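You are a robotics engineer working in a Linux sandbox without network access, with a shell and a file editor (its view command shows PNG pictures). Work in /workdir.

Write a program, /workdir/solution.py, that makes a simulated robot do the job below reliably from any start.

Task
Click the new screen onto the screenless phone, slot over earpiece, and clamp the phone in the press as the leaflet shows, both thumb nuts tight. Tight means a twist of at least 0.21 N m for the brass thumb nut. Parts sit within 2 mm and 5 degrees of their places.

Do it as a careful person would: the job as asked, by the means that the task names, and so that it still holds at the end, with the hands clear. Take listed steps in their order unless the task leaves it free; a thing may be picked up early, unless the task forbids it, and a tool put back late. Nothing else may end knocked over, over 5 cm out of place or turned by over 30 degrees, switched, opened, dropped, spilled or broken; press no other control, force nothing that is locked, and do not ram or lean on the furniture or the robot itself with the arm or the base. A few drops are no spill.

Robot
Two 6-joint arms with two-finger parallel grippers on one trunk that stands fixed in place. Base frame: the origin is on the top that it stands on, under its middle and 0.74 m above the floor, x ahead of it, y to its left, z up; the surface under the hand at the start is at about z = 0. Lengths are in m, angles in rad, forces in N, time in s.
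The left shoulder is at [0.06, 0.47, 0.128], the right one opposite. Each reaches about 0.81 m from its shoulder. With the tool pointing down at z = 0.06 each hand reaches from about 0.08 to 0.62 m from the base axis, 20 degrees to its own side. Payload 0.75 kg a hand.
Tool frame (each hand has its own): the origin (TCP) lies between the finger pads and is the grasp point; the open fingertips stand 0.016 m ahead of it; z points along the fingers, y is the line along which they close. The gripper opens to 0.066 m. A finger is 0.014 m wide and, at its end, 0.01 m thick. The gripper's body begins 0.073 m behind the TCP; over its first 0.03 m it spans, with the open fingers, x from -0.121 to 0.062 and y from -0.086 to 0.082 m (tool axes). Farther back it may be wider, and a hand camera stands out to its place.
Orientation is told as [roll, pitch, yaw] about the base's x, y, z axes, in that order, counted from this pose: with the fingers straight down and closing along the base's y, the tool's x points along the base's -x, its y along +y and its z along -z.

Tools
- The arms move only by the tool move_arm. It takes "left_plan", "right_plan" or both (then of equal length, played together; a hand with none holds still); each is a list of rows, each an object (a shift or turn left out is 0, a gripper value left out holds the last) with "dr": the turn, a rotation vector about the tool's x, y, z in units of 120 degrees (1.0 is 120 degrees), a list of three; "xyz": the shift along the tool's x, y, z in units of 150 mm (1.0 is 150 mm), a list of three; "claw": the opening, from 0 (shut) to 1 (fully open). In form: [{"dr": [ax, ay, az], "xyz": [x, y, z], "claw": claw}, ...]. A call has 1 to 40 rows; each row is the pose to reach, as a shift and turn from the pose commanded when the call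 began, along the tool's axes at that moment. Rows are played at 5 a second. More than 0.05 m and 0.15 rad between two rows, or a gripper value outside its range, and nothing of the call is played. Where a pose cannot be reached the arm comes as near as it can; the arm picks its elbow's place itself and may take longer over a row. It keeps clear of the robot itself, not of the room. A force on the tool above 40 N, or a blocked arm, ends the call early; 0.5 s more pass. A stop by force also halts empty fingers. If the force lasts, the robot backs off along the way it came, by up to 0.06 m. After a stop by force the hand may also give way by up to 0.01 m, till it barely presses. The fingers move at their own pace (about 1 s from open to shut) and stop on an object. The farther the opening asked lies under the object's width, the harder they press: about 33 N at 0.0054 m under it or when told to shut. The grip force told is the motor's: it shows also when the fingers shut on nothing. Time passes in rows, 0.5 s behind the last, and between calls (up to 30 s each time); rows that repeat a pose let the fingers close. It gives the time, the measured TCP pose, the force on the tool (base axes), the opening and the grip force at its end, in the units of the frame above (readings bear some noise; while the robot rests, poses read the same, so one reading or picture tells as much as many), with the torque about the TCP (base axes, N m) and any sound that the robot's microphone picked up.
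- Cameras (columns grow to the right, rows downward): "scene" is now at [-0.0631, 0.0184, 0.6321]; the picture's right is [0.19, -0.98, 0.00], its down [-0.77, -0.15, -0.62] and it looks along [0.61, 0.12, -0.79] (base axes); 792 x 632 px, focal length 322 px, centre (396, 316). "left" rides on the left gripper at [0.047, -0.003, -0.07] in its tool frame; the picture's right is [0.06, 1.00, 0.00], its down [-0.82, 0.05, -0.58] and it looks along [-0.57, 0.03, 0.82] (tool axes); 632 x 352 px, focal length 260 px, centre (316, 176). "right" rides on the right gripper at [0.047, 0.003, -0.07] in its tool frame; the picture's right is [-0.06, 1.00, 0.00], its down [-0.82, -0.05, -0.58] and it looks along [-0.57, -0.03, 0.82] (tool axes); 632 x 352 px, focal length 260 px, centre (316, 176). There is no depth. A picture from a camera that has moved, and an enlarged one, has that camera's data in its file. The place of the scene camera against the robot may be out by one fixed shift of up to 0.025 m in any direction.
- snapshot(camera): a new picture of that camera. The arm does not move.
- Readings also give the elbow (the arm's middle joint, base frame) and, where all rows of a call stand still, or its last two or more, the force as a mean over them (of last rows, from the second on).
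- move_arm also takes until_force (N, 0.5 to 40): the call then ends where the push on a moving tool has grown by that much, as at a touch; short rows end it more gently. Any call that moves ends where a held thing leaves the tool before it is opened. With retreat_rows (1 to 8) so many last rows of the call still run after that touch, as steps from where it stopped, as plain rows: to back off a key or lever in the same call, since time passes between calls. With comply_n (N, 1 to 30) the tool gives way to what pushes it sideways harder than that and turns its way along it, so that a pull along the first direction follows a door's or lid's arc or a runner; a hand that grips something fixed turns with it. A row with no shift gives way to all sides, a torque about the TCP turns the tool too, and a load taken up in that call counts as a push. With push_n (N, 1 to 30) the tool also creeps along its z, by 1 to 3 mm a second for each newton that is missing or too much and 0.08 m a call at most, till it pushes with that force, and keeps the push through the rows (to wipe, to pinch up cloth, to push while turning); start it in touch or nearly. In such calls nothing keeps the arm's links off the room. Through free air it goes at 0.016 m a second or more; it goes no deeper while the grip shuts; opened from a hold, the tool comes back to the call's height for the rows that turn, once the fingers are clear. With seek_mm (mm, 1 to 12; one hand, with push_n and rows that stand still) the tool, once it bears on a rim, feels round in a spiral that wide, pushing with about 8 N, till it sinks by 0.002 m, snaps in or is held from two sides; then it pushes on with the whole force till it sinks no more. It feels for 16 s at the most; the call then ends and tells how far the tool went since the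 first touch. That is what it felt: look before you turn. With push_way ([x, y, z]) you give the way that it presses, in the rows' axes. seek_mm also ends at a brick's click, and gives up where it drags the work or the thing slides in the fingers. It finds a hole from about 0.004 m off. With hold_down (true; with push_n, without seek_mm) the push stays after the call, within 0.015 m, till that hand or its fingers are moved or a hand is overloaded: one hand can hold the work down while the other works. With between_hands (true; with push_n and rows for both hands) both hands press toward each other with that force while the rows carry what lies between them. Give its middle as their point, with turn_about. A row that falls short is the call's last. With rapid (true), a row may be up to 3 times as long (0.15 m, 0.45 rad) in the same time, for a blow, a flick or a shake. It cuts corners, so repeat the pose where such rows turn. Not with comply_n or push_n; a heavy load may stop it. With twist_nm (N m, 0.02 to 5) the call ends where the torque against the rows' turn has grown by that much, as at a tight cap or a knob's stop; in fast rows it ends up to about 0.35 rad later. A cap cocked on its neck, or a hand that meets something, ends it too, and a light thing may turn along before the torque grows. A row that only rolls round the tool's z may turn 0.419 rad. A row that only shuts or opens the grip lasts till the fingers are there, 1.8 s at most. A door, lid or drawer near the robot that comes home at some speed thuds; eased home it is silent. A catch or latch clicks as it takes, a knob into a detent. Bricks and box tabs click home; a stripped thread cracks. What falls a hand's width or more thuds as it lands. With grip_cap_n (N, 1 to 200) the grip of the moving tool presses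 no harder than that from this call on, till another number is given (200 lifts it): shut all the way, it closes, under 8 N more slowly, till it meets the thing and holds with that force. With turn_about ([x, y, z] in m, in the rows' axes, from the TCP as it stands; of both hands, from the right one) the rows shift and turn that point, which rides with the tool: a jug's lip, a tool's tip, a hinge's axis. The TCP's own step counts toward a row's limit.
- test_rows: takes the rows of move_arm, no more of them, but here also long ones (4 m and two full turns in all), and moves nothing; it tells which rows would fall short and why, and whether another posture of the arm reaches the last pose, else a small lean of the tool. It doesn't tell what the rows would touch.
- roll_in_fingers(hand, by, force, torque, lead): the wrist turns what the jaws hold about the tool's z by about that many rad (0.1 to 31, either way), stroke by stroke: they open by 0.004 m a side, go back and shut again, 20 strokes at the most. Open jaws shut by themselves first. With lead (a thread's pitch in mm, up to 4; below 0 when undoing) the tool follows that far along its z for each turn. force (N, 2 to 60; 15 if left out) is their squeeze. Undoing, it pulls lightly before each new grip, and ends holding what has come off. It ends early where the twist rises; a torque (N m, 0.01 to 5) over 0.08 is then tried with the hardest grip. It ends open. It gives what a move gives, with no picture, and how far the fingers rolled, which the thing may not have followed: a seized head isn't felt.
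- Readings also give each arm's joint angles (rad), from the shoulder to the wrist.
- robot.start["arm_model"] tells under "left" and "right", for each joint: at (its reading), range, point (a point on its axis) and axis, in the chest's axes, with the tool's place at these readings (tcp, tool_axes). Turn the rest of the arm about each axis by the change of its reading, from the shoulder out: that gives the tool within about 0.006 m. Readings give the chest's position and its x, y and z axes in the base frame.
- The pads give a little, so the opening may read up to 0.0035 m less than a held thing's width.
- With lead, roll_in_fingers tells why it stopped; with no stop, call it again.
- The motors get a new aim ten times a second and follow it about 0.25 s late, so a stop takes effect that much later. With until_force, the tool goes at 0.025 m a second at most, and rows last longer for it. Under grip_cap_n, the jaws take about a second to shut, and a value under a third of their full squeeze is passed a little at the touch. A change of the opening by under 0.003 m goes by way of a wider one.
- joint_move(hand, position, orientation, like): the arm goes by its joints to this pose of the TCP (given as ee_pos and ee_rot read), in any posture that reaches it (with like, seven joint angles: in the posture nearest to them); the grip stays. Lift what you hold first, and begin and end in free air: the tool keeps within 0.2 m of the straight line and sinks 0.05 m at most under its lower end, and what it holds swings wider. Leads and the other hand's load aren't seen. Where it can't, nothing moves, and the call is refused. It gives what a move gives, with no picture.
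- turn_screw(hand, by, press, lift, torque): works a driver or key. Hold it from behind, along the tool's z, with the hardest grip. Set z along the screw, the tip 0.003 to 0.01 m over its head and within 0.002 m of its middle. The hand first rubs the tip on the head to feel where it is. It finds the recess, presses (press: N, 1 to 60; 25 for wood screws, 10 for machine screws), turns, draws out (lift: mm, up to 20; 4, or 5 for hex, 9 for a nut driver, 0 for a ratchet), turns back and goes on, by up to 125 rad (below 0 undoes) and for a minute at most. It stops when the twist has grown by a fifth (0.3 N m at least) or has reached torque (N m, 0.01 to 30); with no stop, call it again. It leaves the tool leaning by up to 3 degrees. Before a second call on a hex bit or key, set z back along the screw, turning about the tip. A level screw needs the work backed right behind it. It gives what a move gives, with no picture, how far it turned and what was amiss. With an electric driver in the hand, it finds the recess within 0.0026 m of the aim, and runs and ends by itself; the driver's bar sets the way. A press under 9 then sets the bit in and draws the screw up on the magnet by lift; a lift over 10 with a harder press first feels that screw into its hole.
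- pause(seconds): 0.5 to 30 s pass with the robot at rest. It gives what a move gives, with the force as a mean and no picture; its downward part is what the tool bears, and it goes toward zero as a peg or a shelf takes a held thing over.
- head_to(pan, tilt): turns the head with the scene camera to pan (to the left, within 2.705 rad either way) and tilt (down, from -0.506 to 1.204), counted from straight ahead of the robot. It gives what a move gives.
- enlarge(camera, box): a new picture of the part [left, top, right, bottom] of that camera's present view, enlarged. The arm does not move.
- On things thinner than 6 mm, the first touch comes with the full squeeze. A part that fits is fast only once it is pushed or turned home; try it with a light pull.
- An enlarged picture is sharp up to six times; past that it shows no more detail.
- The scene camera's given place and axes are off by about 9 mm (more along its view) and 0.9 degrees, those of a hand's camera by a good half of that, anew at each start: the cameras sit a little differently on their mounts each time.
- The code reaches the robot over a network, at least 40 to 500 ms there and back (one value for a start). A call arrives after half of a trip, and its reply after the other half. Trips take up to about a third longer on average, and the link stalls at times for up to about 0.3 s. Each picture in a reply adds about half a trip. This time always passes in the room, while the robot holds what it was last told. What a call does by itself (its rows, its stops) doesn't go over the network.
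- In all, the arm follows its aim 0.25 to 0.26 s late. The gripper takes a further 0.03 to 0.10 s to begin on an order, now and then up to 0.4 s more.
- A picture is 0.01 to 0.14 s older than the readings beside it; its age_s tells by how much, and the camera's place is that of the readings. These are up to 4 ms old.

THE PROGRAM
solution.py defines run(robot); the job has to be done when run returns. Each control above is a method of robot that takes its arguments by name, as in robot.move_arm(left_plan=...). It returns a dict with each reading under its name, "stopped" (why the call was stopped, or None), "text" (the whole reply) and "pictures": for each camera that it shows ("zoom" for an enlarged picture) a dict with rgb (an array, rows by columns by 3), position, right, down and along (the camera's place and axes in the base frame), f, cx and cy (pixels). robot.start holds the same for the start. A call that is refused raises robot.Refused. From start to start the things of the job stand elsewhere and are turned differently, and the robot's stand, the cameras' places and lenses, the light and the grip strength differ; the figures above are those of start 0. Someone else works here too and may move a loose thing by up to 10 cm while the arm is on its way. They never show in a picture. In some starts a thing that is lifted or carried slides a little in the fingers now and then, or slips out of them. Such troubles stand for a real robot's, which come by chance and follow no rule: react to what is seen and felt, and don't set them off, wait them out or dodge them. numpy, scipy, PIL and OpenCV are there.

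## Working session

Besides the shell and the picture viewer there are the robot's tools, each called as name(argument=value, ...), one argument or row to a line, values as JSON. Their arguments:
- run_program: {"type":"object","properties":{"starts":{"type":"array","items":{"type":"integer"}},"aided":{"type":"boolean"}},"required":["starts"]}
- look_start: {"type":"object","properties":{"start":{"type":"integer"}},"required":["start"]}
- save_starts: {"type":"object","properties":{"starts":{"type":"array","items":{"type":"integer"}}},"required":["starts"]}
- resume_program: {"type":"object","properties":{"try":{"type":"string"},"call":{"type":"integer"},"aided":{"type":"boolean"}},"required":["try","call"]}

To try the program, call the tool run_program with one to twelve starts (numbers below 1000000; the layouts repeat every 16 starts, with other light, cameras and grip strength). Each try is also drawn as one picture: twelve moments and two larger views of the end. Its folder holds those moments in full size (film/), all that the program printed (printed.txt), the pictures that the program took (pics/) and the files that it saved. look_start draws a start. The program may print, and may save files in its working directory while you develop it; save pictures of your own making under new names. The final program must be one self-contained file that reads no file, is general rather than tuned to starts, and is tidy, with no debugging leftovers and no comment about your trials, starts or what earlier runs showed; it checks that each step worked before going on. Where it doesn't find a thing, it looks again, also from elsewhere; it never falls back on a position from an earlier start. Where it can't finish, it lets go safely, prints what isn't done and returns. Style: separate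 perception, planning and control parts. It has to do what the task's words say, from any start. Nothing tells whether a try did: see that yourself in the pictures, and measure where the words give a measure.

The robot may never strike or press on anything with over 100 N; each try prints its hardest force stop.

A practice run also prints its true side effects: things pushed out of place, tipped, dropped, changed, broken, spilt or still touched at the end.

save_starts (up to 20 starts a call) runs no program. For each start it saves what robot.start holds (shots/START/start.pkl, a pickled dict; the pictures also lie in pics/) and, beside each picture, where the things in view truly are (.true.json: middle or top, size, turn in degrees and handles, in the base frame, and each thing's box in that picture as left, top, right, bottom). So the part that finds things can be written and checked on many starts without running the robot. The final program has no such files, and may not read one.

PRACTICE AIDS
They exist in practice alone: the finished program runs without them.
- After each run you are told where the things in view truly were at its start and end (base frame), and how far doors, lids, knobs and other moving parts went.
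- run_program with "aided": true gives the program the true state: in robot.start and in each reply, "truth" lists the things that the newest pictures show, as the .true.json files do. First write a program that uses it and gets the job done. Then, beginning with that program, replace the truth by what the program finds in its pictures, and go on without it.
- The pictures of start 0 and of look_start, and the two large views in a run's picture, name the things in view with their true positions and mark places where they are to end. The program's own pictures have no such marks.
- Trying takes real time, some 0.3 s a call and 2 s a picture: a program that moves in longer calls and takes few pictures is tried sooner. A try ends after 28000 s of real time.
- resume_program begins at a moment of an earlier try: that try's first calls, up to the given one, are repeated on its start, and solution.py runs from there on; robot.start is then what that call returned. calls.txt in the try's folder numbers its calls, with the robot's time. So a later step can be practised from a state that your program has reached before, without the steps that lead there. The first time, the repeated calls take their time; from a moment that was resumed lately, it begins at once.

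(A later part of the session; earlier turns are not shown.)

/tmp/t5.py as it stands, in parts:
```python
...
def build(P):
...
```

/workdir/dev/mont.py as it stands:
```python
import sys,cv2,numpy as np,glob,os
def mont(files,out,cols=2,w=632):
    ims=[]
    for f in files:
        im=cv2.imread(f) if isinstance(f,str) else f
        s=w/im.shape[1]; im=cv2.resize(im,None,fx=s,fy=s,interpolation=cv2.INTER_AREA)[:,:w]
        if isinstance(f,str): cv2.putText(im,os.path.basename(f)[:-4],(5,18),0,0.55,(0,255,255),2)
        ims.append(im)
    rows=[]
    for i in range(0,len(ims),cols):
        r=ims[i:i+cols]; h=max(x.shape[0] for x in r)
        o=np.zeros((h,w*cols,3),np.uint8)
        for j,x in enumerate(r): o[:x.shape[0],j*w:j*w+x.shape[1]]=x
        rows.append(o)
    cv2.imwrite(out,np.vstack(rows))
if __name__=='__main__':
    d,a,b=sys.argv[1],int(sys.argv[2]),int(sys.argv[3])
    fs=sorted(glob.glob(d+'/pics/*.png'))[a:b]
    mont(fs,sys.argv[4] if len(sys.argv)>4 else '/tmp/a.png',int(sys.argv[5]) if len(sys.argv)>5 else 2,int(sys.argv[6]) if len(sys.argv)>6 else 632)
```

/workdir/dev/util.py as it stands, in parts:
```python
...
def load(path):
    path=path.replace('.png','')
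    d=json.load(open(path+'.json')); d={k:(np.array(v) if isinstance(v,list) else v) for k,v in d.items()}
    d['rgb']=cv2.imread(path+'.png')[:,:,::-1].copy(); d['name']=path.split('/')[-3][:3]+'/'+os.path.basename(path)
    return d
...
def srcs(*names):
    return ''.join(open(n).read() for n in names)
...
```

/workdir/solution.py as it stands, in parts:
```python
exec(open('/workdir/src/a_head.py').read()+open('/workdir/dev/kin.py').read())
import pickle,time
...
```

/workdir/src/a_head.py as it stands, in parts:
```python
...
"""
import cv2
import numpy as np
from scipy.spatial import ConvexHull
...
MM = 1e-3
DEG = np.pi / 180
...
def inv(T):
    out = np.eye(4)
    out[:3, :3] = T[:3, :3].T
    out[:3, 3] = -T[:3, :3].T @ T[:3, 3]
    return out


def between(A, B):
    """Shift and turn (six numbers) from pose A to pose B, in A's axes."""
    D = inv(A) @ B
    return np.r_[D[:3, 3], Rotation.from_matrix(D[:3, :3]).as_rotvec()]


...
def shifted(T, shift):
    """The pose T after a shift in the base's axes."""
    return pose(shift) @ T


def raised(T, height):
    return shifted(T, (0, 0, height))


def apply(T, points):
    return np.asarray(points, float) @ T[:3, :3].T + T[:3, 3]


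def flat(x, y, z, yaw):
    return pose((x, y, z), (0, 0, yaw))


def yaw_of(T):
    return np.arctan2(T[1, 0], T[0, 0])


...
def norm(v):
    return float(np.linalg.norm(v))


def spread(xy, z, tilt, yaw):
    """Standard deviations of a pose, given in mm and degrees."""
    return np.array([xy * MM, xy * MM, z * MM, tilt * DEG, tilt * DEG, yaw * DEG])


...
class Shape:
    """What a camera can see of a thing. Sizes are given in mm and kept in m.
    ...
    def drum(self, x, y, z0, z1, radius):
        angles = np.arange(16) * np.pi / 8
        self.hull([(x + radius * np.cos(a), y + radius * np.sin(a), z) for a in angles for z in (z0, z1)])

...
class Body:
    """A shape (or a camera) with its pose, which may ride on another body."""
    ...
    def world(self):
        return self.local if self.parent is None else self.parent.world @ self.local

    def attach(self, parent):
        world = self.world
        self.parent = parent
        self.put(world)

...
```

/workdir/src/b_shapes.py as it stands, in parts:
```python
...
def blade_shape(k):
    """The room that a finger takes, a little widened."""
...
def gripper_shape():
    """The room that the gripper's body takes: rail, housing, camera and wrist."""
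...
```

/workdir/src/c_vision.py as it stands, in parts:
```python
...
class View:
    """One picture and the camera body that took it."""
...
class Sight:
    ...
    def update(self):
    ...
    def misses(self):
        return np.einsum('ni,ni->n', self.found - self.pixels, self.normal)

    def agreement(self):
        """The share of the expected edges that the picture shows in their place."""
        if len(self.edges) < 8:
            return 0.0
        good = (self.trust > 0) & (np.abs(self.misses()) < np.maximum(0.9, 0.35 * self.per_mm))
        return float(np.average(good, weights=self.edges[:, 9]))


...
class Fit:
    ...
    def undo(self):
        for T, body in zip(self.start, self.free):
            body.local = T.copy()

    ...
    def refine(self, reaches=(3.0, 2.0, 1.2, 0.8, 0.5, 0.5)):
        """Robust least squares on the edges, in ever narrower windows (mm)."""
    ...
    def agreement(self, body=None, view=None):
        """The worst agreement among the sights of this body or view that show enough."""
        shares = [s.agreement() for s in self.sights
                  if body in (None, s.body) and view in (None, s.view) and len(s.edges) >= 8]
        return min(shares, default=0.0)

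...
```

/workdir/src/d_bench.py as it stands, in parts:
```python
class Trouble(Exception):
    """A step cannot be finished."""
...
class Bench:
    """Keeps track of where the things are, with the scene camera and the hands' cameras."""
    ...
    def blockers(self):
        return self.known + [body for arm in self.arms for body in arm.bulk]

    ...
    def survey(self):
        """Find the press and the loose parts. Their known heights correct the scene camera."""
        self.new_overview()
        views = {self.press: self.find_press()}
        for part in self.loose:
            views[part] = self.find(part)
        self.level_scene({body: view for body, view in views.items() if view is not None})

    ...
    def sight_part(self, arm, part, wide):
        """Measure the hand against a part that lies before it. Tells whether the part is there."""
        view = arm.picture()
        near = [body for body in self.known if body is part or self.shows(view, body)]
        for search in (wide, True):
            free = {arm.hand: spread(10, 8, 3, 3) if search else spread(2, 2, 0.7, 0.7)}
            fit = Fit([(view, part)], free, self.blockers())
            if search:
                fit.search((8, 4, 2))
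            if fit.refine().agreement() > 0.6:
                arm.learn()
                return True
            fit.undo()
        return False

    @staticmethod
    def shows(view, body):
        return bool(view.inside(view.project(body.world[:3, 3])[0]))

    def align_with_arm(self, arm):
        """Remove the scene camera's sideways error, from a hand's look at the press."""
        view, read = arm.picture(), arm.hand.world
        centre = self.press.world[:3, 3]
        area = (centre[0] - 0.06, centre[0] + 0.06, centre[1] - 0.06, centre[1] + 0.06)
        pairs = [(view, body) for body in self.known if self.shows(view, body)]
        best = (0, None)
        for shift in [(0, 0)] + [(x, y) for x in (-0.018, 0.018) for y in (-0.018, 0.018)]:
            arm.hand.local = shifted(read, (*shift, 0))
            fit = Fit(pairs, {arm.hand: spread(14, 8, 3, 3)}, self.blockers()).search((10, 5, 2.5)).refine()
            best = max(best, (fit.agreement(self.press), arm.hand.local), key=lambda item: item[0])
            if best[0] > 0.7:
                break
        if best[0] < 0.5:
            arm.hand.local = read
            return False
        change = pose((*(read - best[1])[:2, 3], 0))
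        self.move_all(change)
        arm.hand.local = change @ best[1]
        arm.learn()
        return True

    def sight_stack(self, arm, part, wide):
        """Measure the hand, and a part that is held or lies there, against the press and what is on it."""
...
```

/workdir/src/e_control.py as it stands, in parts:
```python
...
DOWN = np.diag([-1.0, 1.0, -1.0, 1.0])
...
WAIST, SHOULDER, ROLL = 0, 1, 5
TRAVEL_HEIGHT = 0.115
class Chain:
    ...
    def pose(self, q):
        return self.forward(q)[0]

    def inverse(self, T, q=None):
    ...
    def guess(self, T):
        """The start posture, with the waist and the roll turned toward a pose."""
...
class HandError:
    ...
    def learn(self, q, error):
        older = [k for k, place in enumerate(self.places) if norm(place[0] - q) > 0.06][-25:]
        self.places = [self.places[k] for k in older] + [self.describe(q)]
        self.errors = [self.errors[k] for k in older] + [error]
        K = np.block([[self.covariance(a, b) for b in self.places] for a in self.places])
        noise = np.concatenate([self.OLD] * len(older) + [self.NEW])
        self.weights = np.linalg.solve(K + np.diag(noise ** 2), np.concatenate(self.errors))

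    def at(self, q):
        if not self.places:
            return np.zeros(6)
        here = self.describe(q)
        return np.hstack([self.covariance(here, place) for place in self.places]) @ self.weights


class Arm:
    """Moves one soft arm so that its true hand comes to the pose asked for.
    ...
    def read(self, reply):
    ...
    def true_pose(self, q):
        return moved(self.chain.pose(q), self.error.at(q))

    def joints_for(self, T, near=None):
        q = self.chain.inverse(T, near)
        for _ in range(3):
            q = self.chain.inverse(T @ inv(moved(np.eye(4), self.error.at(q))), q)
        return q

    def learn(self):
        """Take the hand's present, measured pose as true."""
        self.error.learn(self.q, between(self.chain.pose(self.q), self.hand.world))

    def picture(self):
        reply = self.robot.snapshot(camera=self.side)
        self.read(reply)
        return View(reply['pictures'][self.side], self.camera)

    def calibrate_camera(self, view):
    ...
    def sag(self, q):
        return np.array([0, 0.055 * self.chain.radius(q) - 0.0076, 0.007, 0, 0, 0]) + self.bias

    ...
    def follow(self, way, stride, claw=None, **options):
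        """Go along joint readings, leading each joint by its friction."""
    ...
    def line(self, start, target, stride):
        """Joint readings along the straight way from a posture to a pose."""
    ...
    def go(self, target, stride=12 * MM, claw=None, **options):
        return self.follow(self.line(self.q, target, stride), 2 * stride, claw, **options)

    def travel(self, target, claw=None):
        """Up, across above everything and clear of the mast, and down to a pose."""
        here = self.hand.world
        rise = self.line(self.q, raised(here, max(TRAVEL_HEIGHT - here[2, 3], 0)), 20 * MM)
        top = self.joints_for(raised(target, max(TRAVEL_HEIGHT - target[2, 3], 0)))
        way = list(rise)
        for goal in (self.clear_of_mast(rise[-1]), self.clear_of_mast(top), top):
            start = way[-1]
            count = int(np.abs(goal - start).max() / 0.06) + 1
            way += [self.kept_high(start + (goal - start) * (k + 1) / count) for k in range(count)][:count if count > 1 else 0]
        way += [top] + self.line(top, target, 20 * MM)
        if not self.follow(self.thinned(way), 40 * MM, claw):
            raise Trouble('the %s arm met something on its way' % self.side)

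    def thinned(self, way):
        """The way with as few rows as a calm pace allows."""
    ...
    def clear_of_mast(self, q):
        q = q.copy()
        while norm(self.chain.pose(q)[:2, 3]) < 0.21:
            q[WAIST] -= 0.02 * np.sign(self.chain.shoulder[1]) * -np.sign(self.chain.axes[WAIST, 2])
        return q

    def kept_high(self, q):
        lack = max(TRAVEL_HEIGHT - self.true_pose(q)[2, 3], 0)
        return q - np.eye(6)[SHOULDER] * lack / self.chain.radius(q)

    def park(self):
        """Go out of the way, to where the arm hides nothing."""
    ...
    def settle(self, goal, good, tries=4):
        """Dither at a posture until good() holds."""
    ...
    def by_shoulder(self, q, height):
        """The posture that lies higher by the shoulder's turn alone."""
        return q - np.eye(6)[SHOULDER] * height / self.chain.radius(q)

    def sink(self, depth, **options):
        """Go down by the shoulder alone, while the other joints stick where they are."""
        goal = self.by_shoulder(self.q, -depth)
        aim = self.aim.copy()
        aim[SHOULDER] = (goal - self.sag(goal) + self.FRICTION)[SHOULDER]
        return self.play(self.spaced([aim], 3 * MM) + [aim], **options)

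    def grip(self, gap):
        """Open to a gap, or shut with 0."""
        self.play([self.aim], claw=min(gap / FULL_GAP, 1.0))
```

```bash
cd /workdir; python3 - <<'EOF'
s=open('/workdir/src/e_control.py').read()
s=s.replace("q[WAIST] -= 0.02 * np.sign(self.chain.shoulder[1]) * -np.sign(self.chain.axes[WAIST, 2])","q[WAIST] -= 0.02")
open('/workdir/src/e_control.py','w').write(s)
s=open('/workdir/src/d_bench.py').read()
s=s.replace('''        near = [body for body in self.known if body is part or self.shows(view, body)]
        for search in (wide, True):
            free = {arm.hand: spread(10, 8, 3, 3) if search else spread(2, 2, 0.7, 0.7)}
            fit = Fit([(view, part)], free, self.blockers())
            if search:
                fit.search((8, 4, 2))
            if fit.refine().agreement() > 0.6:
                arm.learn()
                return True
            fit.undo()
        return False
''','''        for search in sorted({wide, True}):
            free = {arm.hand: spread(10, 8, 3, 3) if search else spread(2, 2, 0.7, 0.7)}
            fit = Fit([(view, part)], free, self.blockers())
            if search:
                fit.search((8, 4, 2))
            if fit.refine().agreement() > 0.6:
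                arm.learn()
                return True
            fit.undo()
        return False
''').replace("        for search in (wide, True):\n            before","        for search in sorted({wide, True}):\n            before")
s=s.replace('''        centre = self.press.world[:3, 3]
        area = (centre[0] - 0.06, centre[0] + 0.06, centre[1] - 0.06, centre[1] + 0.06)
''','')
open('/workdir/src/d_bench.py','w').write(s)
s=open('/workdir/src/a_head.py').read()
s=s.replace("import cv2\n","from collections import namedtuple\n\nimport cv2\n")
open('/workdir/src/a_head.py','w').write(s)
EOF
cat > src/f_plan.py <<'EOF'
# =============================================================================
# Planning
# =============================================================================

Move = namedtuple('Move', 'cost arm source grasp goal')

# How high the fingertips stand over a part's underside when they hold it.
BITE = {'mould': 2.5 * MM, 'pad': 2.5 * MM, 'plate': 3 * MM, 'phone': 1.5 * MM, 'screen': -1.3 * MM, 'nut': 6 * MM}
LONGEST_STRETCH = 0.59


def opening_for(part):
    return min(part.shape.width + 14 * MM, FULL_GAP)


def grasp_pose(part, yaw, lean, along):
    """The tool's pose in a part's axes. A nut is held on the wrist's own axis."""
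    turn = flat(0, 0, 0, yaw) @ DOWN @ pose(turn=(0, lean, 0))
    middle = apply(turn, FINGER_TIP * (part.shape.symmetry > 0, 1, 1))
    lowest = apply(turn, FINGER_TIP + np.array([[-4.8 * MM, 0, 0], [4.8 * MM, 0, 0]]))[:, 2].min()
    return shifted(turn, (along - middle[0], -middle[1], BITE[part.name] - lowest))


def alike(part, T):
    """All poses in which a part lies just as it does at T."""
    return [T @ flat(0, 0, 0, yaw) for yaw in np.arange(0, 2 * np.pi - 0.01, part.shape.symmetry or 15 * DEG)]


def cloud(shape, spacing=7 * MM):
    """Points all over a shape's solids."""
    points = []
    for corners in shape.corners:
        for k, a in enumerate(corners):
            points += [np.linspace(a, b, int(norm(a - b) / spacing) + 2) for b in corners[:k]]
    return np.unique((np.vstack(points) / (3 * MM)).round(), axis=0) * 3 * MM


def distance_to(body, points):
    local = apply(inv(body.world), points)
    return min((local @ planes[:, :3].T + planes[:, 3]).max(axis=1).min() for planes in body.shape.solids)


class Planner:
    """Chooses the arm and the grasp that take a part from where it is to where it belongs."""

    def __init__(self, bench, arms):
        self.bench, self.arms = bench, arms
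        mast = Shape()
        mast.drum(0, 0, 0, 800, 30)
        mast.drum(0, 0, 0, 25, 60)
        self.mast = Body('mast', mast)
        self.body_points = cloud(gripper_shape())
        self.blade_points = [cloud(blade_shape(k), 4 * MM) for k in (-1, 1)]

    def reach_cost(self, arm, T):
        stretch = arm.chain.stretch(raised(T, max(TRAVEL_HEIGHT - T[2, 3], 0)))
        roll = abs(arm.chain.guess(T)[ROLL])
        if stretch > LONGEST_STRETCH or roll > 2.8:
            return np.inf
        near_leaflet = apply(T, self.body_points[::20])[:, 0].max() - 0.5
        return 80 * max(stretch - 0.56, 0) + 0.3 * roll + 30 * max(near_leaflet, 0)

    def room(self, part, T):
        """The least distance between the open gripper at a pose and the other things."""
        gap = opening_for(part)
        points = [self.body_points] + [p + (0, k * gap / 2, 0) for k, p in zip((-1, 1), self.blade_points)]
        points = apply(T, np.vstack(points))
        others = [body for body in self.bench.known if body is not part and norm(body.world[:2, 3] - T[:2, 3]) < 0.3]
        return min(distance_to(body, points) for body in others + [self.mast])

    def pose_cost(self, arm, part, T):
        q = arm.chain.inverse(T)
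        inside = np.all((q > arm.chain.limits[:, 0] + 0.08) & (q < arm.chain.limits[:, 1] - 0.08))
        if not inside or norm(between(arm.chain.pose(q), T)) > 1e-4:
            return np.inf
        return 0.0

    def moves(self, part, source, goals, upright=False):
        """The possible moves, the cheapest first, as far as reach can tell."""
        found = []
        leans = [0] if upright else [0, 5, -5, 10, -10, 15, -15, 20, -20, 25, -25, 30, -30]
        alongs = [0, 15, -15, 30, -30] if part.name in ('phone', 'screen') else [0] if part.name == 'nut' else [0, 12, -12]
        sources = alike(part, source)
        for arm in self.arms:
            for yaw in ((0, np.pi) if part.shape.symmetry > np.pi else (0,)):
                for lean in leans:
                    for along in alongs:
                        grasp = grasp_pose(part, yaw, lean * DEG, along * MM)
                        starts = sorted((self.reach_cost(arm, T @ grasp), k) for k, T in enumerate(sources))
                        cost, j = min((self.reach_cost(arm, T @ grasp), j) for j, T in enumerate(goals))
                        cost += 0.08 * abs(lean) + 0.06 * abs(along)
                        found += [Move(cost + more, arm, sources[k], grasp, goals[j]) for more, k in starts if cost + more < np.inf]
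        return sorted(found, key=lambda move: move.cost)

    def best(self, part, source, goals, upright=False, avoid=()):
        """The best move that the joints allow and that leaves room round the fingers."""
        best = None
        for move in self.moves(part, source, goals, upright)[:60]:
            if best is not None and move.cost >= best.cost:
                break
            start, end = move.source @ move.grasp, move.goal @ move.grasp
            cost = move.cost + self.pose_cost(move.arm, part, start) + self.pose_cost(move.arm, part, end)
            cost += 3 * sum(norm(between(start, tried) * (1, 1, 1, 0.05, 0.05, 0.05)) < 6 * MM for tried in avoid)
            cost += max(5 - self.room(part, start) / MM, 0) ** 2 / 5
            if cost < (np.inf if best is None else best.cost):
                best = move._replace(cost=cost)
        return best


EOF
cat > src/g_job.py <<'EOF'
class Job:
    """The steps of the leaflet."""

    def __init__(self, robot):
        self.robot = robot
        self.arms = [Arm(robot, side) for side in ('left', 'right')]
        self.bench = Bench(robot, self.arms)
        self.planner = Planner(self.bench, self.arms)

    def make_room_for(self, arm):
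        for other in self.arms:
            if other is not arm:
                other.park()

    def get_ready(self):
        bench = self.bench
        for arm in self.arms:
            arm.park()
        bench.survey()
        arm = self.arms[0]
        x, y = bench.press.world[:2, 3]
        arm.travel(flat(x, y + 0.13, 0.16, -np.pi / 2) @ DOWN)
        if not bench.align_with_arm(arm):
            raise Trouble('the hand camera does not find the press')

    # ----- picking up -----

    def pick(self, part, move):
        arm, bench = move.arm, self.bench
        part.local = move.source
        self.make_room_for(arm)
        over = part.shape.top - BITE[part.name]

        def target(height):
            return part.world @ raised(move.grasp, height)

        def close_to(height, sideways, upward):
            miss = between(part.world @ pose(apply(raised(move.grasp, height), FINGER_TIP)),
                           pose(apply(arm.hand.world, FINGER_TIP)))
            return abs(miss[0]) < 2 * sideways and abs(miss[1]) < sideways and abs(miss[2]) < upward

        arm.travel(raised(target(0), 60 * MM), claw=opening_for(part) / FULL_GAP)
        if not bench.sight_part(arm, part, wide=True):
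            return False
        arm.go(target(over + 8 * MM))
        if not bench.sight_part(arm, part, wide=False):
            return False
        if not close_to(over + 8 * MM, 1.2 * MM, 4 * MM):
            arm.settle(arm.joints_for(target(over + 8 * MM), arm.q), lambda: close_to(over + 8 * MM, 1.2 * MM, 4 * MM))
        arm.go(target(0), stride=4 * MM)
        if not close_to(0, 1.5 * MM, 1 * MM):
            arm.settle(arm.joints_for(target(0), arm.q), lambda: close_to(0, 1.5 * MM, 1 * MM))
        arm.grip(0)
        if not self.holds(arm, part):
            return False
        part.attach(arm.hand)
        arm.go(raised(arm.hand.world, 25 * MM), stride=6 * MM)
        return self.holds(arm, part)

    @staticmethod
    def holds(arm, part):
        return -5 * MM < arm.gap - part.shape.width < 2 * MM

    # ----- putting in place -----

    def line_up(self, arm, part, entry, height):
        """Hold the part a little above its entry, so that sinking by the shoulder brings it there."""
        ends = np.array([[-0.42, 0, 0], [0.42, 0, 0]]) * part.shape.length

        def miss():
            landing = arm.q
            for _ in range(2):
                drop = (arm.true_pose(landing) @ part.local)[2, 3] - entry()[2, 3]
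                landing = arm.by_shoulder(landing, -drop)
            off = apply(arm.true_pose(landing) @ part.local, ends) - apply(entry(), ends)
            return np.linalg.norm(off[:, :2], axis=1).max()

        for _ in range(4):
            goal = arm.by_shoulder(arm.joints_for(entry() @ inv(part.local), arm.q), height)
            arm.settle(goal, lambda: miss() < 0.5 * MM, tries=5)
            if not self.bench.sight_stack(arm, part, wide=False):
                return False
            if miss() < 0.6 * MM:
                return True
        return miss() < 1 * MM

    def place(self, arm, part, seat, entry_height):
        bench = self.bench

        def entry():
            return raised(seat(), entry_height)

        hover = raised(seat(), STUD_TOP + 20 * MM - seat()[2, 3])
        arm.travel(hover @ inv(part.local))
        if not self.holds(arm, part) or not bench.sight_stack(arm, part, wide=True):
            return False
        arm.go(raised(entry(), 8 * MM) @ inv(part.local))
        if not bench.sight_stack(arm, part, wide=False) or not self.line_up(arm, part, entry, 5 * MM):
            return False
        arm.sink(min(part.world[2, 3] - seat()[2, 3] + 1 * MM, 11 * MM))
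        bench.sight_stack(arm, part, wide=False)
        if part.world[2, 3] - seat()[2, 3] > 2 * MM:
            arm.go(raised(seat(), -1 * MM) @ inv(part.local), stride=4 * MM)
            bench.sight_stack(arm, part, wide=False)
        part.attach(None)
        arm.grip(arm.gap + 7 * MM)
        arm.go(raised(arm.hand.world, 35 * MM))
        return bench.sight_stack(arm, part, wide=False)

    def install(self, part, seat, entry_height):
        goals = alike(part, seat())
        move = self.planner.best(part, part.world, goals, upright=part.name == 'nut')
        if not self.pick(part, move):
            raise Trouble('pick')
        turn = inv(seat()) @ move.goal
        if not self.place(move.arm, part, lambda: seat() @ turn, entry_height):
            raise Trouble('place')
        self.bench.stack.append(part)

    def level(self, body, height):
        """A level pose over a body, at a height above the table."""
        return flat(*body.world[:2, 3], height, yaw_of(body.world))

    def fit_mould(self):
        self.install(self.bench.mould, lambda: self.level(self.bench.press, PRESS_TOP), STUD_TOP - PRESS_TOP)

    def fit_phone(self):
        mould = self.bench.mould
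        turn = flat(0, 0, 0, 0 if np.sin(yaw_of(mould.world)) < 0 else np.pi)
        self.install(self.bench.phone, lambda: self.level(mould, 22 * MM) @ turn, 4 * MM)

    def fit_screen(self):
        self.install(self.bench.screen, lambda: self.level(self.bench.phone, 30 * MM), 0 * MM)

    def steps(self):
        return [('look at the bench', self.get_ready), ('put the mould on the studs', self.fit_mould),
                ('lay the phone in the mould', self.fit_phone), ('click the screen on', self.fit_screen)]


def run(robot):
    job = Job(robot)
    for name, step in job.steps():
        step()
EOF
cat > dev/debug.py <<'EOF'


# ---- development only ----
import pickle as _pickle, time as _time, os as _os, traceback as _tb, sys as _sys
np.set_printoptions(precision=2, suppress=True, linewidth=200)
_n = {'calls': 0, 'pic': 0, 't0': _time.time()}
_log = []
def _say(*a):
    print('[%3d %4.0fs]' % (_n['calls'], _time.time() - _n['t0']), *a, flush=True)
def _p(T):
    r = Rotation.from_matrix(T[:3, :3]).as_euler('xyz', degrees=True)
    return '(%.1f %.1f %.1f | %.1f %.1f %.1f)' % (*(T[:3, 3] * 1e3), *r)
def _d(v):
    return '(%.2f %.2f %.2f | %.2f %.2f %.2f)' % (*(v[:3] * 1e3), *(v[3:] / DEG))
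class _Robot:
    def __init__(s, r): s._r = r; s.start = r.start; s.Refused = r.Refused
    def __getattr__(s, k):
        if k.startswith('_'): raise AttributeError(k)
        f = getattr(s._r, k)
        def g(**kw):
            out = f(**kw); _n['calls'] += 1
            t = out.get('text', '')
            extra = [l for l in t.split('\n') if not l.startswith(('clock', 'left_', 'right_', 'chest', 'head pan'))]
            if out.get('stopped') or (k not in ('snapshot', 'enlarge') and any(extra)): _say('   ', k, 'stopped:', out.get('stopped'), extra)
            return out
        return g
def _draw(fit, tag):
    views = []
    for v, _ in fit.pairs:
        if v not in views: views.append(v)
    ims = []
    for v in views:
        im = cv2.resize(np.clip(v.rgb[:, :, ::-1], 0, 255).astype(np.uint8), None, fx=1.5, fy=1.5, interpolation=cv2.INTER_CUBIC)
        for s in fit.sights:
            if s.view is v:
                good = (s.trust > 0) & (np.abs(s.misses()) < np.maximum(0.9, 0.35 * s.per_mm))
                for p, g in zip(s.pixels, good):
                    q = (p + 0.5) * 1.5 - 0.5
                    cv2.circle(im, (int(q[0] * 16), int(q[1] * 16)), 16, (255, 255, 0) if g else (255, 0, 255), -1, cv2.LINE_AA, 4)
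        ims.append(im)
    w = max(i.shape[1] for i in ims)
    cv2.imwrite('fit_%03d_%s.jpg' % (_n['calls'], tag), np.vstack([np.pad(i, ((0, 0), (0, w - i.shape[1]), (0, 0))) for i in ims]), [1, 88])
_last = {}
def _wrap(cls, name, after=None, before=None):
    f = getattr(cls, name)
    def g(self, *a, **k):
        b = before(self, *a, **k) if before else None
        out = f(self, *a, **k)
        if after: after(self, out, b, *a, **k)
        return out
    setattr(cls, name, g)
_wrap(Fit, 'refine', lambda s, o, b, *a, **k: _last.update(fit=s))
def _agree(fit):
    return ' '.join('%s%s:%.2f/%d' % ('c.' if s.view.camera.parent else 'f.', s.body.name, s.agreement(), len(s.edges)) for s in fit.sights if len(s.edges) >= 8)
def _sight_before(s, arm, *a, **k):
    part = a[0] if a else None
    return arm.hand.world.copy(), (part.local.copy() if part else None)
def _sight_after(tag):
    def f(s, out, b, arm, *a, **k):
        fit = _last['fit']; _draw(fit, tag); part = a[0] if a else None
        _say(tag, part.name if part else '', out, k, 'hand moved', _d(between(b[0], arm.hand.world)), 'err', _d(arm.error.at(arm.q)))
        _say('      ', _agree(fit))
        if tag == 'stack':
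            _say('       part moved', _d(between(b[1], part.local)), 'in press', _p(inv(s.press.world) @ part.world), 'in hand', _p(DOWN @ inv(arm.hand.world) @ part.world))
        if tag == 'part':
            _say('       tip in part', apply(inv(part.world) @ arm.hand.world, FINGER_TIP) * 1e3)
    return f
_wrap(Bench, 'sight_part', _sight_after('part'), _sight_before)
_wrap(Bench, 'sight_stack', _sight_after('stack'), _sight_before)
_wrap(Bench, 'align_with_arm', _sight_after('align'), _sight_before)
_wrap(Bench, 'find', lambda s, o, b, part, *a, **k: (_draw(_last['fit'], 'find') if o is not None else 0, _say('find', part.name, o is not None, _p(part.world), _agree(_last['fit']))))
_wrap(Bench, 'survey', lambda s, o, b: [_say('  ', x.name, _p(x.world)) for x in s.known])
def _played(s, out, b, aims, claw=None, **k):
    _log.append((s.side, _n['calls'], _sys._getframe(2).f_code.co_name, np.array(aims), s.q.copy(), s.bias.copy(), s.reply[s.side + '_force']))
    _say('   ', s.side[0], _sys._getframe(2).f_code.co_name, len(aims), 'rows; at', _p(s.hand.world @ DOWN), 'lag', np.round((s.q - s.aim - s.sag(s.q)) * 1e3, 1), 'F', s.reply[s.side + '_force'], 'gap %.1f' % (s.gap * 1e3))
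_wrap(Arm, 'play', _played)
_wrap(Planner, 'best', lambda s, o, b, part, *a, **k: _say('plan', part.name, None if o is None else (round(o.cost, 2), o.arm.side, 'grasp', _p(o.grasp @ DOWN), 'goal', _p(o.goal))))
def _save(job, k):
    robots = [(o, o.robot) for o in [job, job.bench] + job.arms]
    for o, _ in robots: o.robot = None
    keep = job.bench.overview._maps; job.bench.overview._maps = {}
    for a in job.arms:
        a.reply = {x: y for x, y in a.reply.items() if x != 'pictures'}
        for v, _ in a.finger_views: v._maps = {}
    class P(_pickle.Pickler):
        def reducer_override(s, o):
            if isinstance(o, type) and o.__name__ in globals() and globals()[o.__name__] is o and o.__module__ == Job.__module__: return eval, (o.__name__,)
            return NotImplemented
    with open('state_%d.pkl' % k, 'wb') as f: P(f).dump(job)
    for o, r in robots: o.robot = r
    _say('=== saved state', k, 'at call', _n['calls'])
def _load(path, robot):
    class U(_pickle.Unpickler):
        def find_class(s, m, n):
            if n == 'eval': return lambda x: globals()[x]
            return super().find_class(m, n)
    job = U(open(path, 'rb')).load()
    for o in [job, job.bench] + job.arms: o.robot = robot
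    return job
def run(robot):
    robot = _Robot(robot); first = 0
    if RESUME:
        job = _load('/workdir/runs/%s/state_%d.pkl' % RESUME[:2], robot); first = RESUME[1]; _n['calls'] = RESUME[2]
        job.planner = Planner(job.bench, job.arms)
    else:
        job = Job(robot)
        for a in job.arms: _say(a.side, 'mount', _d(between(a.mount, a.camera.local)))
    try:
        if 'experiment' in globals(): return experiment(job)
        for k, (name, step) in enumerate(job.steps()):
            if k < first or k > LAST: continue
            _say('=== step', k, name); step(); _save(job, k + 1)
    except Exception:
        print(_tb.format_exc())
    finally:
        _pickle.dump(_log, open('log.pkl', 'wb'))
EOF
cat > build.sh <<'EOF'
#!/bin/bash
# build.sh final | build.sh dev [RESUME tuple] [LAST] [experiment file]
cd /workdir
cat src/*.py > solution.py
if [ "$1" != final ]; then
  cat dev/debug.py >> solution.py
  echo "RESUME = ${2:-None}" >> solution.py; echo "LAST = ${3:-99}" >> solution.py
  [ -n "$4" ] && cat "$4" >> solution.py
fi
python3 -c "compile(open('/workdir/solution.py').read(),'s','exec')" && wc -l solution.py
EOF
chmod +x build.sh; ./build.sh dev None 1
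cat > /tmp/t3.py <<'EOF'
import sys; sys.path.insert(0,'/workdir/dev')
from util import *
import time
exec(srcs(*sorted(glob.glob('/workdir/src/*.py'))))
np.set_printoptions(precision=3,suppress=True,linewidth=200)
class R: pass
r=R(); r.start=pickle.load(open(f'/workdir/shots/0/start.pkl','rb'))
j=Job(r); b=j.bench
b.press.local=flat(0.32,0.059,0,np.pi/2); b.mould.local=flat(0.169,0.252,0.008,-137*DEG); b.known=[b.press,b.mould]
t=time.time(); m=j.planner.best(b.mould,b.mould.world,alike(b.mould,raised(b.press.world,0.014))); print(time.time()-t,m)
print(len(j.planner.body_points),[len(p) for p in j.planner.blade_points])
a=m.arm
class RR:
    def move_arm(s,**k):
        rows=k['left_plan']; print(len(rows))
        P=[np.zeros(6)]+[np.r_[np.array(x['xyz'])*0.15,np.array(x['dr'])*120*DEG] for x in rows]
        Ts=[a.chain.pose(a.aim)@pose(p[:3],p[3:]) for p in P]
        print(np.array([np.r_[T[:3,3],yaw_of(T),norm(between(A,T)[:3]),norm(between(A,T)[3:])] for A,T in zip(Ts,Ts[1:])]))
        raise SystemExit
a.robot=RR(); t=time.time()
try: a.travel(raised(m.source@m.grasp,0.06))
finally: print(time.time()-t)
EOF
python3 /tmp/t3.py
```

```text
1543 solution.py
0.0566098690032959 Move(cost=np.float64(0.5487362126208682), arm=<__main__.Arm object at 0x7ff2584901a0>, source=array([[-0.731,  0.682,  0.   ,  0.169],
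       [-0.682, -0.731,  0.   ,  0.252],
       [ 0.   ,  0.   ,  1.   ,  0.008],
       [ 0.   ,  0.   ,  0.   ,  1.   ]]), grasp=array([[-1.   ,  0.   ,  0.   ,  0.004],
       [ 0.   ,  1.   ,  0.   ,  0.   ],
       [ 0.   ,  0.   , -1.   ,  0.018],
       [ 0.   ,  0.   ,  0.   ,  1.   ]]), goal=array([[-0.   ,  1.   ,  0.   ,  0.32 ],
       [-1.   , -0.   ,  0.   ,  0.059],
       [ 0.   ,  0.   ,  1.   ,  0.014],
       [ 0.   ,  0.   ,  0.   ,  1.   ]]))
1555 [893, 893]
36
[[0.337 0.247 0.236 3.14  0.001 0.002]
 [0.33  0.245 0.24  3.059 0.008 0.084]
 [0.325 0.243 0.236 2.987 0.006 0.072]
 [0.32  0.241 0.233 2.914 0.006 0.072]
 [0.315 0.239 0.229 2.842 0.006 0.072]
 [0.31  0.238 0.226 2.77  0.006 0.072]
 [0.305 0.236 0.222 2.697 0.006 0.072]
 [0.3   0.235 0.218 2.625 0.006 0.072]
 [0.295 0.234 0.215 2.552 0.006 0.072]
 [0.289 0.233 0.211 2.48  0.006 0.072]
 [0.284 0.232 0.208 2.408 0.006 0.072]
 [0.279 0.231 0.204 2.335 0.006 0.072]
 [0.274 0.23  0.2   2.263 0.006 0.072]
 [0.268 0.23  0.196 2.19  0.006 0.072]
 [0.263 0.229 0.193 2.118 0.006 0.072]
 [0.258 0.229 0.189 2.046 0.007 0.072]
 [0.252 0.229 0.185 1.973 0.007 0.072]
 [0.247 0.229 0.181 1.901 0.007 0.072]
 [0.242 0.229 0.177 1.828 0.007 0.072]
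 [0.237 0.229 0.174 1.756 0.007 0.072]
 [0.231 0.23  0.17  1.684 0.007 0.072]
 [0.226 0.23  0.166 1.611 0.007 0.072]
 [0.221 0.231 0.162 1.539 0.007 0.072]
 [0.216 0.232 0.158 1.466 0.007 0.072]
 [0.21  0.233 0.154 1.394 0.007 0.072]
 [0.205 0.234 0.15  1.322 0.007 0.072]
 [0.2   0.235 0.146 1.249 0.007 0.072]
 [0.195 0.237 0.143 1.177 0.007 0.072]
 [0.19  0.238 0.139 1.104 0.007 0.072]
 [0.185 0.24  0.135 1.032 0.007 0.072]
 [0.18  0.242 0.131 0.96  0.007 0.072]
 [0.175 0.244 0.127 0.887 0.007 0.072]
 [0.17  0.246 0.123 0.815 0.007 0.072]
 [0.165 0.248 0.1   0.742 0.024 0.075]
 [0.165 0.248 0.085 0.742 0.014 0.   ]
 [0.165 0.248 0.085 0.742 0.    0.   ]]
0.24466276168823242
```

```bash
cd /workdir; ls src dev; python3 - <<'EOF'
s=open('/workdir/src/e_control.py').read()
old=s[s.index("            count = int(np.abs(goal - start).max() / 0.06) + 1"):s.index("        if not self.follow(self.thinned(way)")]
new='''            count = int(np.abs(goal - start).max() / 0.02)
            way += [self.kept_high(start + (goal - start) * (k + 1) / count) for k in range(count)]
        way += [top] + self.line(top, target, 20 * MM)
'''
s=s.replace(old,new)
open('/workdir/src/e_control.py','w').write(s)
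EOF
python3 /tmp/t3.py | tail -32; ./build.sh dev None 1
```

```text
dev:
P.pkl
__pycache__
base.py
debug.py
fingerP.pkl
fingers_dev.py
kin.py
mont.py
parfit.py
shapes_dev.py
util.py

src:
a_head.py
b_shapes.py
c_vision.py
d_bench.py
e_control.py
f_plan.py
g_job.py
       [ 0.   ,  0.   ,  1.   ,  0.014],
       [ 0.   ,  0.   ,  0.   ,  1.   ]]))
1555 [893, 893]
27
[[0.337 0.247 0.236 3.14  0.001 0.002]
 [0.328 0.244 0.239 3.033 0.01  0.109]
 [0.322 0.242 0.234 2.935 0.009 0.099]
 [0.315 0.239 0.229 2.836 0.009 0.099]
 [0.308 0.237 0.224 2.738 0.009 0.099]
 [0.301 0.235 0.219 2.639 0.009 0.099]
 [0.294 0.233 0.214 2.541 0.009 0.099]
 [0.287 0.232 0.209 2.442 0.009 0.099]
 [0.279 0.231 0.204 2.343 0.009 0.099]
 [0.272 0.23  0.199 2.245 0.009 0.099]
 [0.265 0.229 0.194 2.146 0.009 0.099]
 [0.258 0.229 0.189 2.048 0.009 0.099]
 [0.251 0.229 0.184 1.949 0.009 0.099]
 [0.243 0.229 0.179 1.851 0.009 0.099]
 [0.236 0.229 0.173 1.752 0.009 0.099]
 [0.229 0.23  0.168 1.654 0.009 0.099]
 [0.222 0.231 0.163 1.555 0.009 0.099]
 [0.215 0.232 0.158 1.457 0.009 0.099]
 [0.208 0.233 0.152 1.358 0.009 0.099]
 [0.201 0.235 0.147 1.26  0.009 0.099]
 [0.194 0.237 0.142 1.161 0.009 0.099]
 [0.187 0.239 0.136 1.063 0.009 0.099]
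 [0.18  0.242 0.131 0.964 0.009 0.099]
 [0.174 0.244 0.126 0.866 0.009 0.099]
 [0.167 0.247 0.12  0.767 0.009 0.099]
 [0.165 0.248 0.085 0.742 0.035 0.032]
 [0.165 0.248 0.085 0.742 0.    0.   ]]
0.3004026412963867
1543 solution.py
```

run_program(
  starts=[0],
)

```text
start 0: the program ran to its end; ended at 25 s after 13 calls; force stops 0; side effects: none; picture: runs/008_start0/film.png
truly, at the start (base frame, m): green phone mould middle [0.169, 0.252, 0.014], turned -137.0 degrees; screenless pink phone middle [0.165, -0.232, 0.018], turned -93.0 degrees; black press pad middle [0.329, 0.379, 0.018], turned -95.0 degrees; red pressure plate middle [0.411, 0.371, 0.019], turned -95.0 degrees; new white screen middle [0.251, -0.236, 0.015], turned -93.0 degrees; brass thumb nut middle [0.141, 0.04, 0.008], turned 117.0 degrees; brass thumb nut middle [0.447, -0.216, 0.008], turned 65.0 degrees; grey press mat middle [0.327, 0.379, 0.007], turned -95.0 degrees; grey screen mat middle [0.242, -0.258, 0.007], turned -93.0 degrees; screen press leaflet middle [0.639, 0.113, 0.133], turned -84.0 degrees
truly, at the end (base frame, m): green phone mould middle [0.169, 0.252, 0.014], turned -137.0 degrees; screenless pink phone middle [0.165, -0.232, 0.018], turned -93.0 degrees; black press pad middle [0.329, 0.379, 0.018], turned -95.0 degrees; red pressure plate middle [0.411, 0.371, 0.019], turned -95.0 degrees; new white screen middle [0.251, -0.236, 0.015], turned -93.0 degrees; brass thumb nut middle [0.141, 0.04, 0.008], turned 117.0 degrees; brass thumb nut middle [0.447, -0.216, 0.008], turned 65.0 degrees; grey press mat middle [0.327, 0.379, 0.007], turned -95.0 degrees; grey screen mat middle [0.242, -0.258, 0.007], turned -93.0 degrees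; screen press leaflet middle [0.639, 0.113, 0.133], turned -84.0 degrees
[  0    1s] left mount (-1.50 0.50 -2.59 | 0.20 -0.28 0.02)
[  0    1s] right mount (3.93 -0.46 7.65 | -0.39 -0.20 -0.76)
[  0    1s] === step 0 look at the bench
[  5   11s] find mould True (174.9 245.1 6.0 | -0.4 -5.1 43.1) f.mould:1.00/190
[  6   15s] find plate True (417.0 365.6 14.1 | -0.1 -0.3 84.9) f.plate:1.00/152
[  7   19s] find pad True (335.0 372.7 13.6 | -0.4 -0.3 84.9) f.pad:0.98/152
[  8   26s] find screen True (255.9 -241.8 15.1 | 0.7 0.1 -92.5) f.screen:1.00/156
[  9   31s] find phone True (171.9 -239.7 10.7 | 0.7 0.1 -92.5) f.phone:1.00/222
[ 10   33s] find nut True (451.0 -221.5 4.0 | 0.2 0.1 0.0) f.nut:0.88/81
[ 11   35s] find nut True (145.8 33.4 1.4 | 0.2 0.2 0.0) f.nut:0.89/81
[ 11   36s]    press (326.0 53.3 0.3 | 0.0 -0.1 90.1)
[ 11   36s]    mould (175.0 245.1 8.7 | 0.3 -4.6 43.0)
[ 11   36s]    plate (417.2 365.5 13.5 | 0.8 -0.4 84.9)
[ 11   36s]    pad (335.2 372.7 14.3 | 0.5 -0.3 84.9)
[ 11   36s]    screen (256.1 -241.8 15.4 | -0.2 0.2 -92.5)
[ 11   36s]    phone (172.0 -239.8 12.3 | -0.2 0.2 -92.5)
[ 11   36s]    nut (451.0 -221.5 1.4 | 0.4 0.9 0.0)
[ 11   36s]    nut (145.8 33.4 4.1 | 0.4 1.1 0.0)
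[ 12   38s]     move_arm stopped: None ["left joints allow a turn about the tool's z of: [2.269, -3.665]"]
[ 12   38s]     l follow 22 rows; at (325.4 182.7 160.3 | -0.2 -0.0 -90.2) lag [-3.1 -8.8  4.4  0.3  7.5  1.3] F [-2.7, 3.0, -1.0] gap 66.1
Traceback (most recent call last):
  File "solution.py", line 1537, in run
    _say('=== step', k, name); step(); _save(job, k + 1)
                               ~~~~^^
  File "solution.py", line 1305, in get_ready
    if not bench.align_with_arm(arm):
           ~~~~~~~~~~~~~~~~~~~~^^^^^
  File "solution.py", line 1473, in g
    out = f(self, *a, **k)
  File "solution.py", line 837, in align_with_arm
    view, read = arm.picture(), arm.hand.world
                 ~~~~~~~~~~~^^
  File "solution.py", line 1035, in picture
    self.read(reply)
    ~~~~~~~~~^^^^^^^
  File "solution.py", line 1012, in read
    turn = Rotation.from_euler('xyz', reply[self.side + '_ee_rot']).as_rotvec()
                                      ~~~~~^^^^^^^^^^^^^^^^^^^^^^^
KeyError: 'left_ee_rot'
```

```bash
cd /workdir; python3 - <<'EOF'
s=open('/workdir/src/e_control.py').read()
s=s.replace('''        reply = self.robot.snapshot(camera=self.side)
        self.read(reply)
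        return View(reply['pictures'][self.side], self.camera)
''','''        return View(self.robot.snapshot(camera=self.side)['pictures'][self.side], self.camera)
''')
open('/workdir/src/e_control.py','w').write(s)
s=open('/workdir/dev/debug.py').read()
s=s.replace("'chest', 'head pan'))]","'chest', 'head pan', 'left joints allow', 'right joints allow'))]")
open('/workdir/dev/debug.py','w').write(s)
EOF
./build.sh dev None 1; wc -l src/*
```

```text
1541 solution.py
  189 src/a_head.py
  144 src/b_shapes.py
  344 src/c_vision.py
  204 src/d_bench.py
  290 src/e_control.py
  109 src/f_plan.py
  143 src/g_job.py
 1423 total
```

run_program(
  starts=[0],
)

```text
start 0: the program ran to its end; ended at 42 s after 23 calls; force stops 0; side effects: pr mould is still touched; pr mould does not stay where it was left; picture: runs/009_start0/film.png
truly, at the start (base frame, m): green phone mould middle [0.169, 0.252, 0.014], turned -137.0 degrees; screenless pink phone middle [0.165, -0.232, 0.018], turned -93.0 degrees; black press pad middle [0.329, 0.379, 0.018], turned -95.0 degrees; red pressure plate middle [0.411, 0.371, 0.019], turned -95.0 degrees; new white screen middle [0.251, -0.236, 0.015], turned -93.0 degrees; brass thumb nut middle [0.141, 0.04, 0.008], turned 117.0 degrees; brass thumb nut middle [0.447, -0.216, 0.008], turned 65.0 degrees; grey press mat middle [0.327, 0.379, 0.007], turned -95.0 degrees; grey screen mat middle [0.242, -0.258, 0.007], turned -93.0 degrees; screen press leaflet middle [0.639, 0.113, 0.133], turned -84.0 degrees
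truly, at the end (base frame, m): green phone mould middle [0.32, 0.06, 0.087], turned -90.0 degrees; screenless pink phone middle [0.165, -0.232, 0.018], turned -93.0 degrees; black press pad middle [0.329, 0.379, 0.018], turned -95.0 degrees; red pressure plate middle [0.411, 0.371, 0.019], turned -95.0 degrees; new white screen middle [0.251, -0.236, 0.015], turned -93.0 degrees; brass thumb nut middle [0.141, 0.04, 0.008], turned 117.0 degrees; brass thumb nut middle [0.447, -0.216, 0.008], turned 65.0 degrees; grey screen mat middle [0.242, -0.258, 0.007], turned -93.0 degrees; screen press leaflet middle [0.639, 0.113, 0.133], turned -84.0 degrees; grey press mat middle [0.327, 0.379, 0.007], turned -95.0 degrees
1 -1.55) err (0.00 0.00 -1.20 | 0.76 1.01 -1.55)
[ 13   43s]        c.press:0.90/233 c.screen:0.86/156 c.phone:0.17/222 c.nut:0.88/81
[ 13   43s] === saved state 1 at call 13
[ 13   43s] === step 1 put the mould on the studs
[ 13   43s] plan mould (np.float64(0.52), 'left', 'grasp', '(4.0 0.0 18.3 | 0.0 0.0 0.0)', 'goal', '(318.8 56.5 14.0 | 0.0 0.0 -90.0)')
[ 14   47s]     l follow 11 rows; at (163.0 244.9 84.7 | -0.5 4.9 -137.0) lag [ 1.9 -4.9 -4.2 -0.3  2.   3.6] F [-0.3, 0.0, 1.1] gap 66.1
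[ 15   50s] part mould True {'wide': True} hand moved (-0.10 0.88 0.87 | 0.38 0.25 -0.40) err (1.03 0.75 -0.38 | 1.21 0.66 -1.80)
[ 15   50s]        c.mould:0.97/107
[ 15   50s]        tip in part [-4.33 -0.5  59.59]
[ 16   53s]     l follow 5 rows; at (162.6 243.4 39.2 | -0.6 4.6 -137.0) lag [ 2.8 -3.8 -9.6  6.6  6.1 -4.1] F [-1.0, -1.5, 1.4] gap 66.1
[ 17   54s] part mould True {'wide': False} hand moved (0.13 -0.24 -0.22 | -0.03 0.14 0.02) err (1.20 0.39 -0.62 | 1.13 0.76 -1.73)
[ 17   54s]        c.mould:0.98/104
[ 17   54s]        tip in part [ 0.46 -0.5  15.33]
[ 18   56s]     l follow 5 rows; at (164.1 245.0 26.1 | -0.5 4.8 -137.0) lag [ 3.5 -7.3 -7.4  2.3  5.8 -3.6] F [-0.7, -0.8, 2.5] gap 66.1
[ 19   58s]     l grip 1 rows; at (164.5 244.6 25.8 | -0.4 4.6 -137.0) lag [ 1.6 -6.5 -7.1  3.6  1.9 -6.2] F [-0.2, 0.1, 6.4] gap 51.2
[ 20   62s]     l follow 7 rows; at (164.1 245.2 49.8 | -0.7 4.5 -137.0) lag [-1.2 13.7  7.4  1.3 -3.2 -1.3] F [0.6, -0.5, -4.6] gap 51.2
[ 21   68s]     l follow 19 rows; at (318.3 53.8 99.5 | -0.0 -0.1 -89.8) lag [  4.1 -17.3   1.4  -3.3  -0.2  -0.8] F [-0.2, -0.7, 0.1] gap 51.2
[ 23   75s] stack mould False {'wide': True} hand moved (0.00 0.00 0.00 | 0.00 0.00 0.00) err (0.63 0.62 -0.34 | 0.51 0.96 -1.60)
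[ 23   75s]        c.mould:0.98/99 f.press:0.88/178 f.mould:1.00/164
[ 23   75s]        part moved (0.00 0.00 0.00 | 0.00 0.00 0.00) in press (0.9 0.8 81.8 | 0.1 -0.2 -179.8) in hand (-3.5 -0.3 -17.4 | 0.1 -0.0 0.0)
Traceback (most recent call last):
  File "solution.py", line 1535, in run
    _say('=== step', k, name); step(); _save(job, k + 1)
                               ~~~~^^
  File "solution.py", line 1405, in fit_mould
    self.install(self.bench.mould, lambda: self.level(self.bench.press, PRESS_TOP), STUD_TOP - PRESS_TOP)
    ~~~~~~~~~~~~^^^^^^^^^^^^^^^^^^^^^^^^^^^^^^^^^^^^^^^^^^^^^^^^^^^^^^^^^^^^^^^^^^^^^^^^^^^^^^^^^^^^^^^^^
  File "solution.py", line 1397, in install
    raise Trouble('place')
<run_path>.Trouble: place
```

```bash
cd /workdir; ls runs/009_start0 runs/009_start0/pics; cat runs/009_start0/printed.txt | head -30
```

```text
runs/009_start0:
calls.txt
film
film.png
fit_005_find.jpg
fit_006_find.jpg
fit_007_find.jpg
fit_008_find.jpg
fit_009_find.jpg
fit_010_find.jpg
fit_011_find.jpg
fit_013_align.jpg
fit_015_part.jpg
fit_017_part.jpg
fit_023_stack.jpg
log.pkl
pics
printed.txt
solution.py
state_1.pkl

runs/009_start0/pics:
000_left.json
000_left.png
000_right.json
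000_right.png
000_scene.json
000_scene.png
003_scene.json
003_scene.png
004_zoom.json
004_zoom.png
005_zoom.json
005_zoom.png
006_zoom.json
006_zoom.png
007_zoom.json
007_zoom.png
009_zoom.json
009_zoom.png
010_zoom.json
010_zoom.png
012_zoom.json
012_zoom.png
013_zoom.json
013_zoom.png
016_left.json
016_left.png
019_left.json
019_left.png
021_left.json
021_left.png
028_left.json
028_left.png
029_zoom.json
029_zoom.png
[  0    1s] left mount (-1.50 0.50 -2.59 | 0.20 -0.28 0.02)
[  0    1s] right mount (3.93 -0.46 7.65 | -0.39 -0.20 -0.76)
[  0    1s] === step 0 look at the bench
[  5   11s] find mould True (174.9 245.1 6.0 | -0.4 -5.1 43.1) f.mould:1.00/190
[  6   15s] find plate True (417.0 365.6 14.1 | -0.1 -0.3 84.9) f.plate:1.00/152
[  7   19s] find pad True (335.0 372.7 13.7 | -0.4 -0.3 84.9) f.pad:0.98/152
[  8   25s] find screen True (255.9 -241.8 15.1 | 0.7 0.1 -92.5) f.screen:1.00/156
[  9   30s] find phone True (171.9 -239.7 10.7 | 0.7 0.1 -92.5) f.phone:1.00/222
[ 10   33s] find nut True (450.8 -221.4 4.2 | 0.1 0.1 0.0) f.nut:0.86/81
[ 11   36s] find nut True (145.8 33.4 1.4 | 0.2 0.2 0.0) f.nut:0.89/81
[ 11   36s]    press (326.0 53.3 0.3 | 0.0 -0.1 90.0)
[ 11   36s]    mould (175.0 245.1 8.7 | 0.3 -4.6 43.0)
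[ 11   36s]    plate (417.2 365.5 13.5 | 0.8 -0.4 84.9)
[ 11   36s]    pad (335.2 372.7 14.3 | 0.5 -0.3 84.9)
[ 11   36s]    screen (256.1 -241.8 15.4 | -0.2 0.2 -92.5)
[ 11   36s]    phone (172.0 -239.8 12.3 | -0.2 0.2 -92.5)
[ 11   36s]    nut (450.8 -221.4 1.6 | 0.3 1.0 0.0)
[ 11   36s]    nut (145.8 33.4 4.0 | 0.4 1.1 0.0)
[ 12   40s]     l follow 22 rows; at (325.2 182.0 160.4 | 0.1 -0.0 -90.1) lag [ 0.4 -9.9  5.4 -3.4  4.1  7.5] F [-2.8, 3.0, -1.5] gap 66.1
[ 13   43s] align  True {} hand moved (-0.00 0.00 -1.20 | 0.76 1.01 -1.55) err (0.00 0.00 -1.20 | 0.76 1.01 -1.55)
[ 13   43s]        c.press:0.90/233 c.screen:0.86/156 c.phone:0.17/222 c.nut:0.88/81
[ 13   43s] === saved state 1 at call 13
[ 13   43s] === step 1 put the mould on the studs
[ 13   43s] plan mould (np.float64(0.52), 'left', 'grasp', '(4.0 0.0 18.3 | 0.0 0.0 0.0)', 'goal', '(318.8 56.5 14.0 | 0.0 0.0 -90.0)')
[ 14   47s]     l follow 11 rows; at (163.0 244.9 84.7 | -0.5 4.9 -137.0) lag [ 1.9 -4.9 -4.2 -0.3  2.   3.6] F [-0.3, 0.0, 1.1] gap 66.1
[ 15   50s] part mould True {'wide': True} hand moved (-0.10 0.88 0.87 | 0.38 0.25 -0.40) err (1.03 0.75 -0.38 | 1.21 0.66 -1.80)
[ 15   50s]        c.mould:0.97/107
[ 15   50s]        tip in part [-4.33 -0.5  59.59]
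[ 16   53s]     l follow 5 rows; at (162.6 243.4 39.2 | -0.6 4.6 -137.0) lag [ 2.8 -3.8 -9.6  6.6  6.1 -4.1] F [-1.0, -1.5, 1.4] gap 66.1
[ 17   54s] part mould True {'wide': False} hand moved (0.13 -0.24 -0.22 | -0.03 0.14 0.02) err (1.20 0.39 -0.62 | 1.13 0.76 -1.73)
```

View /workdir/runs/009_start0/fit_023_stack.jpg

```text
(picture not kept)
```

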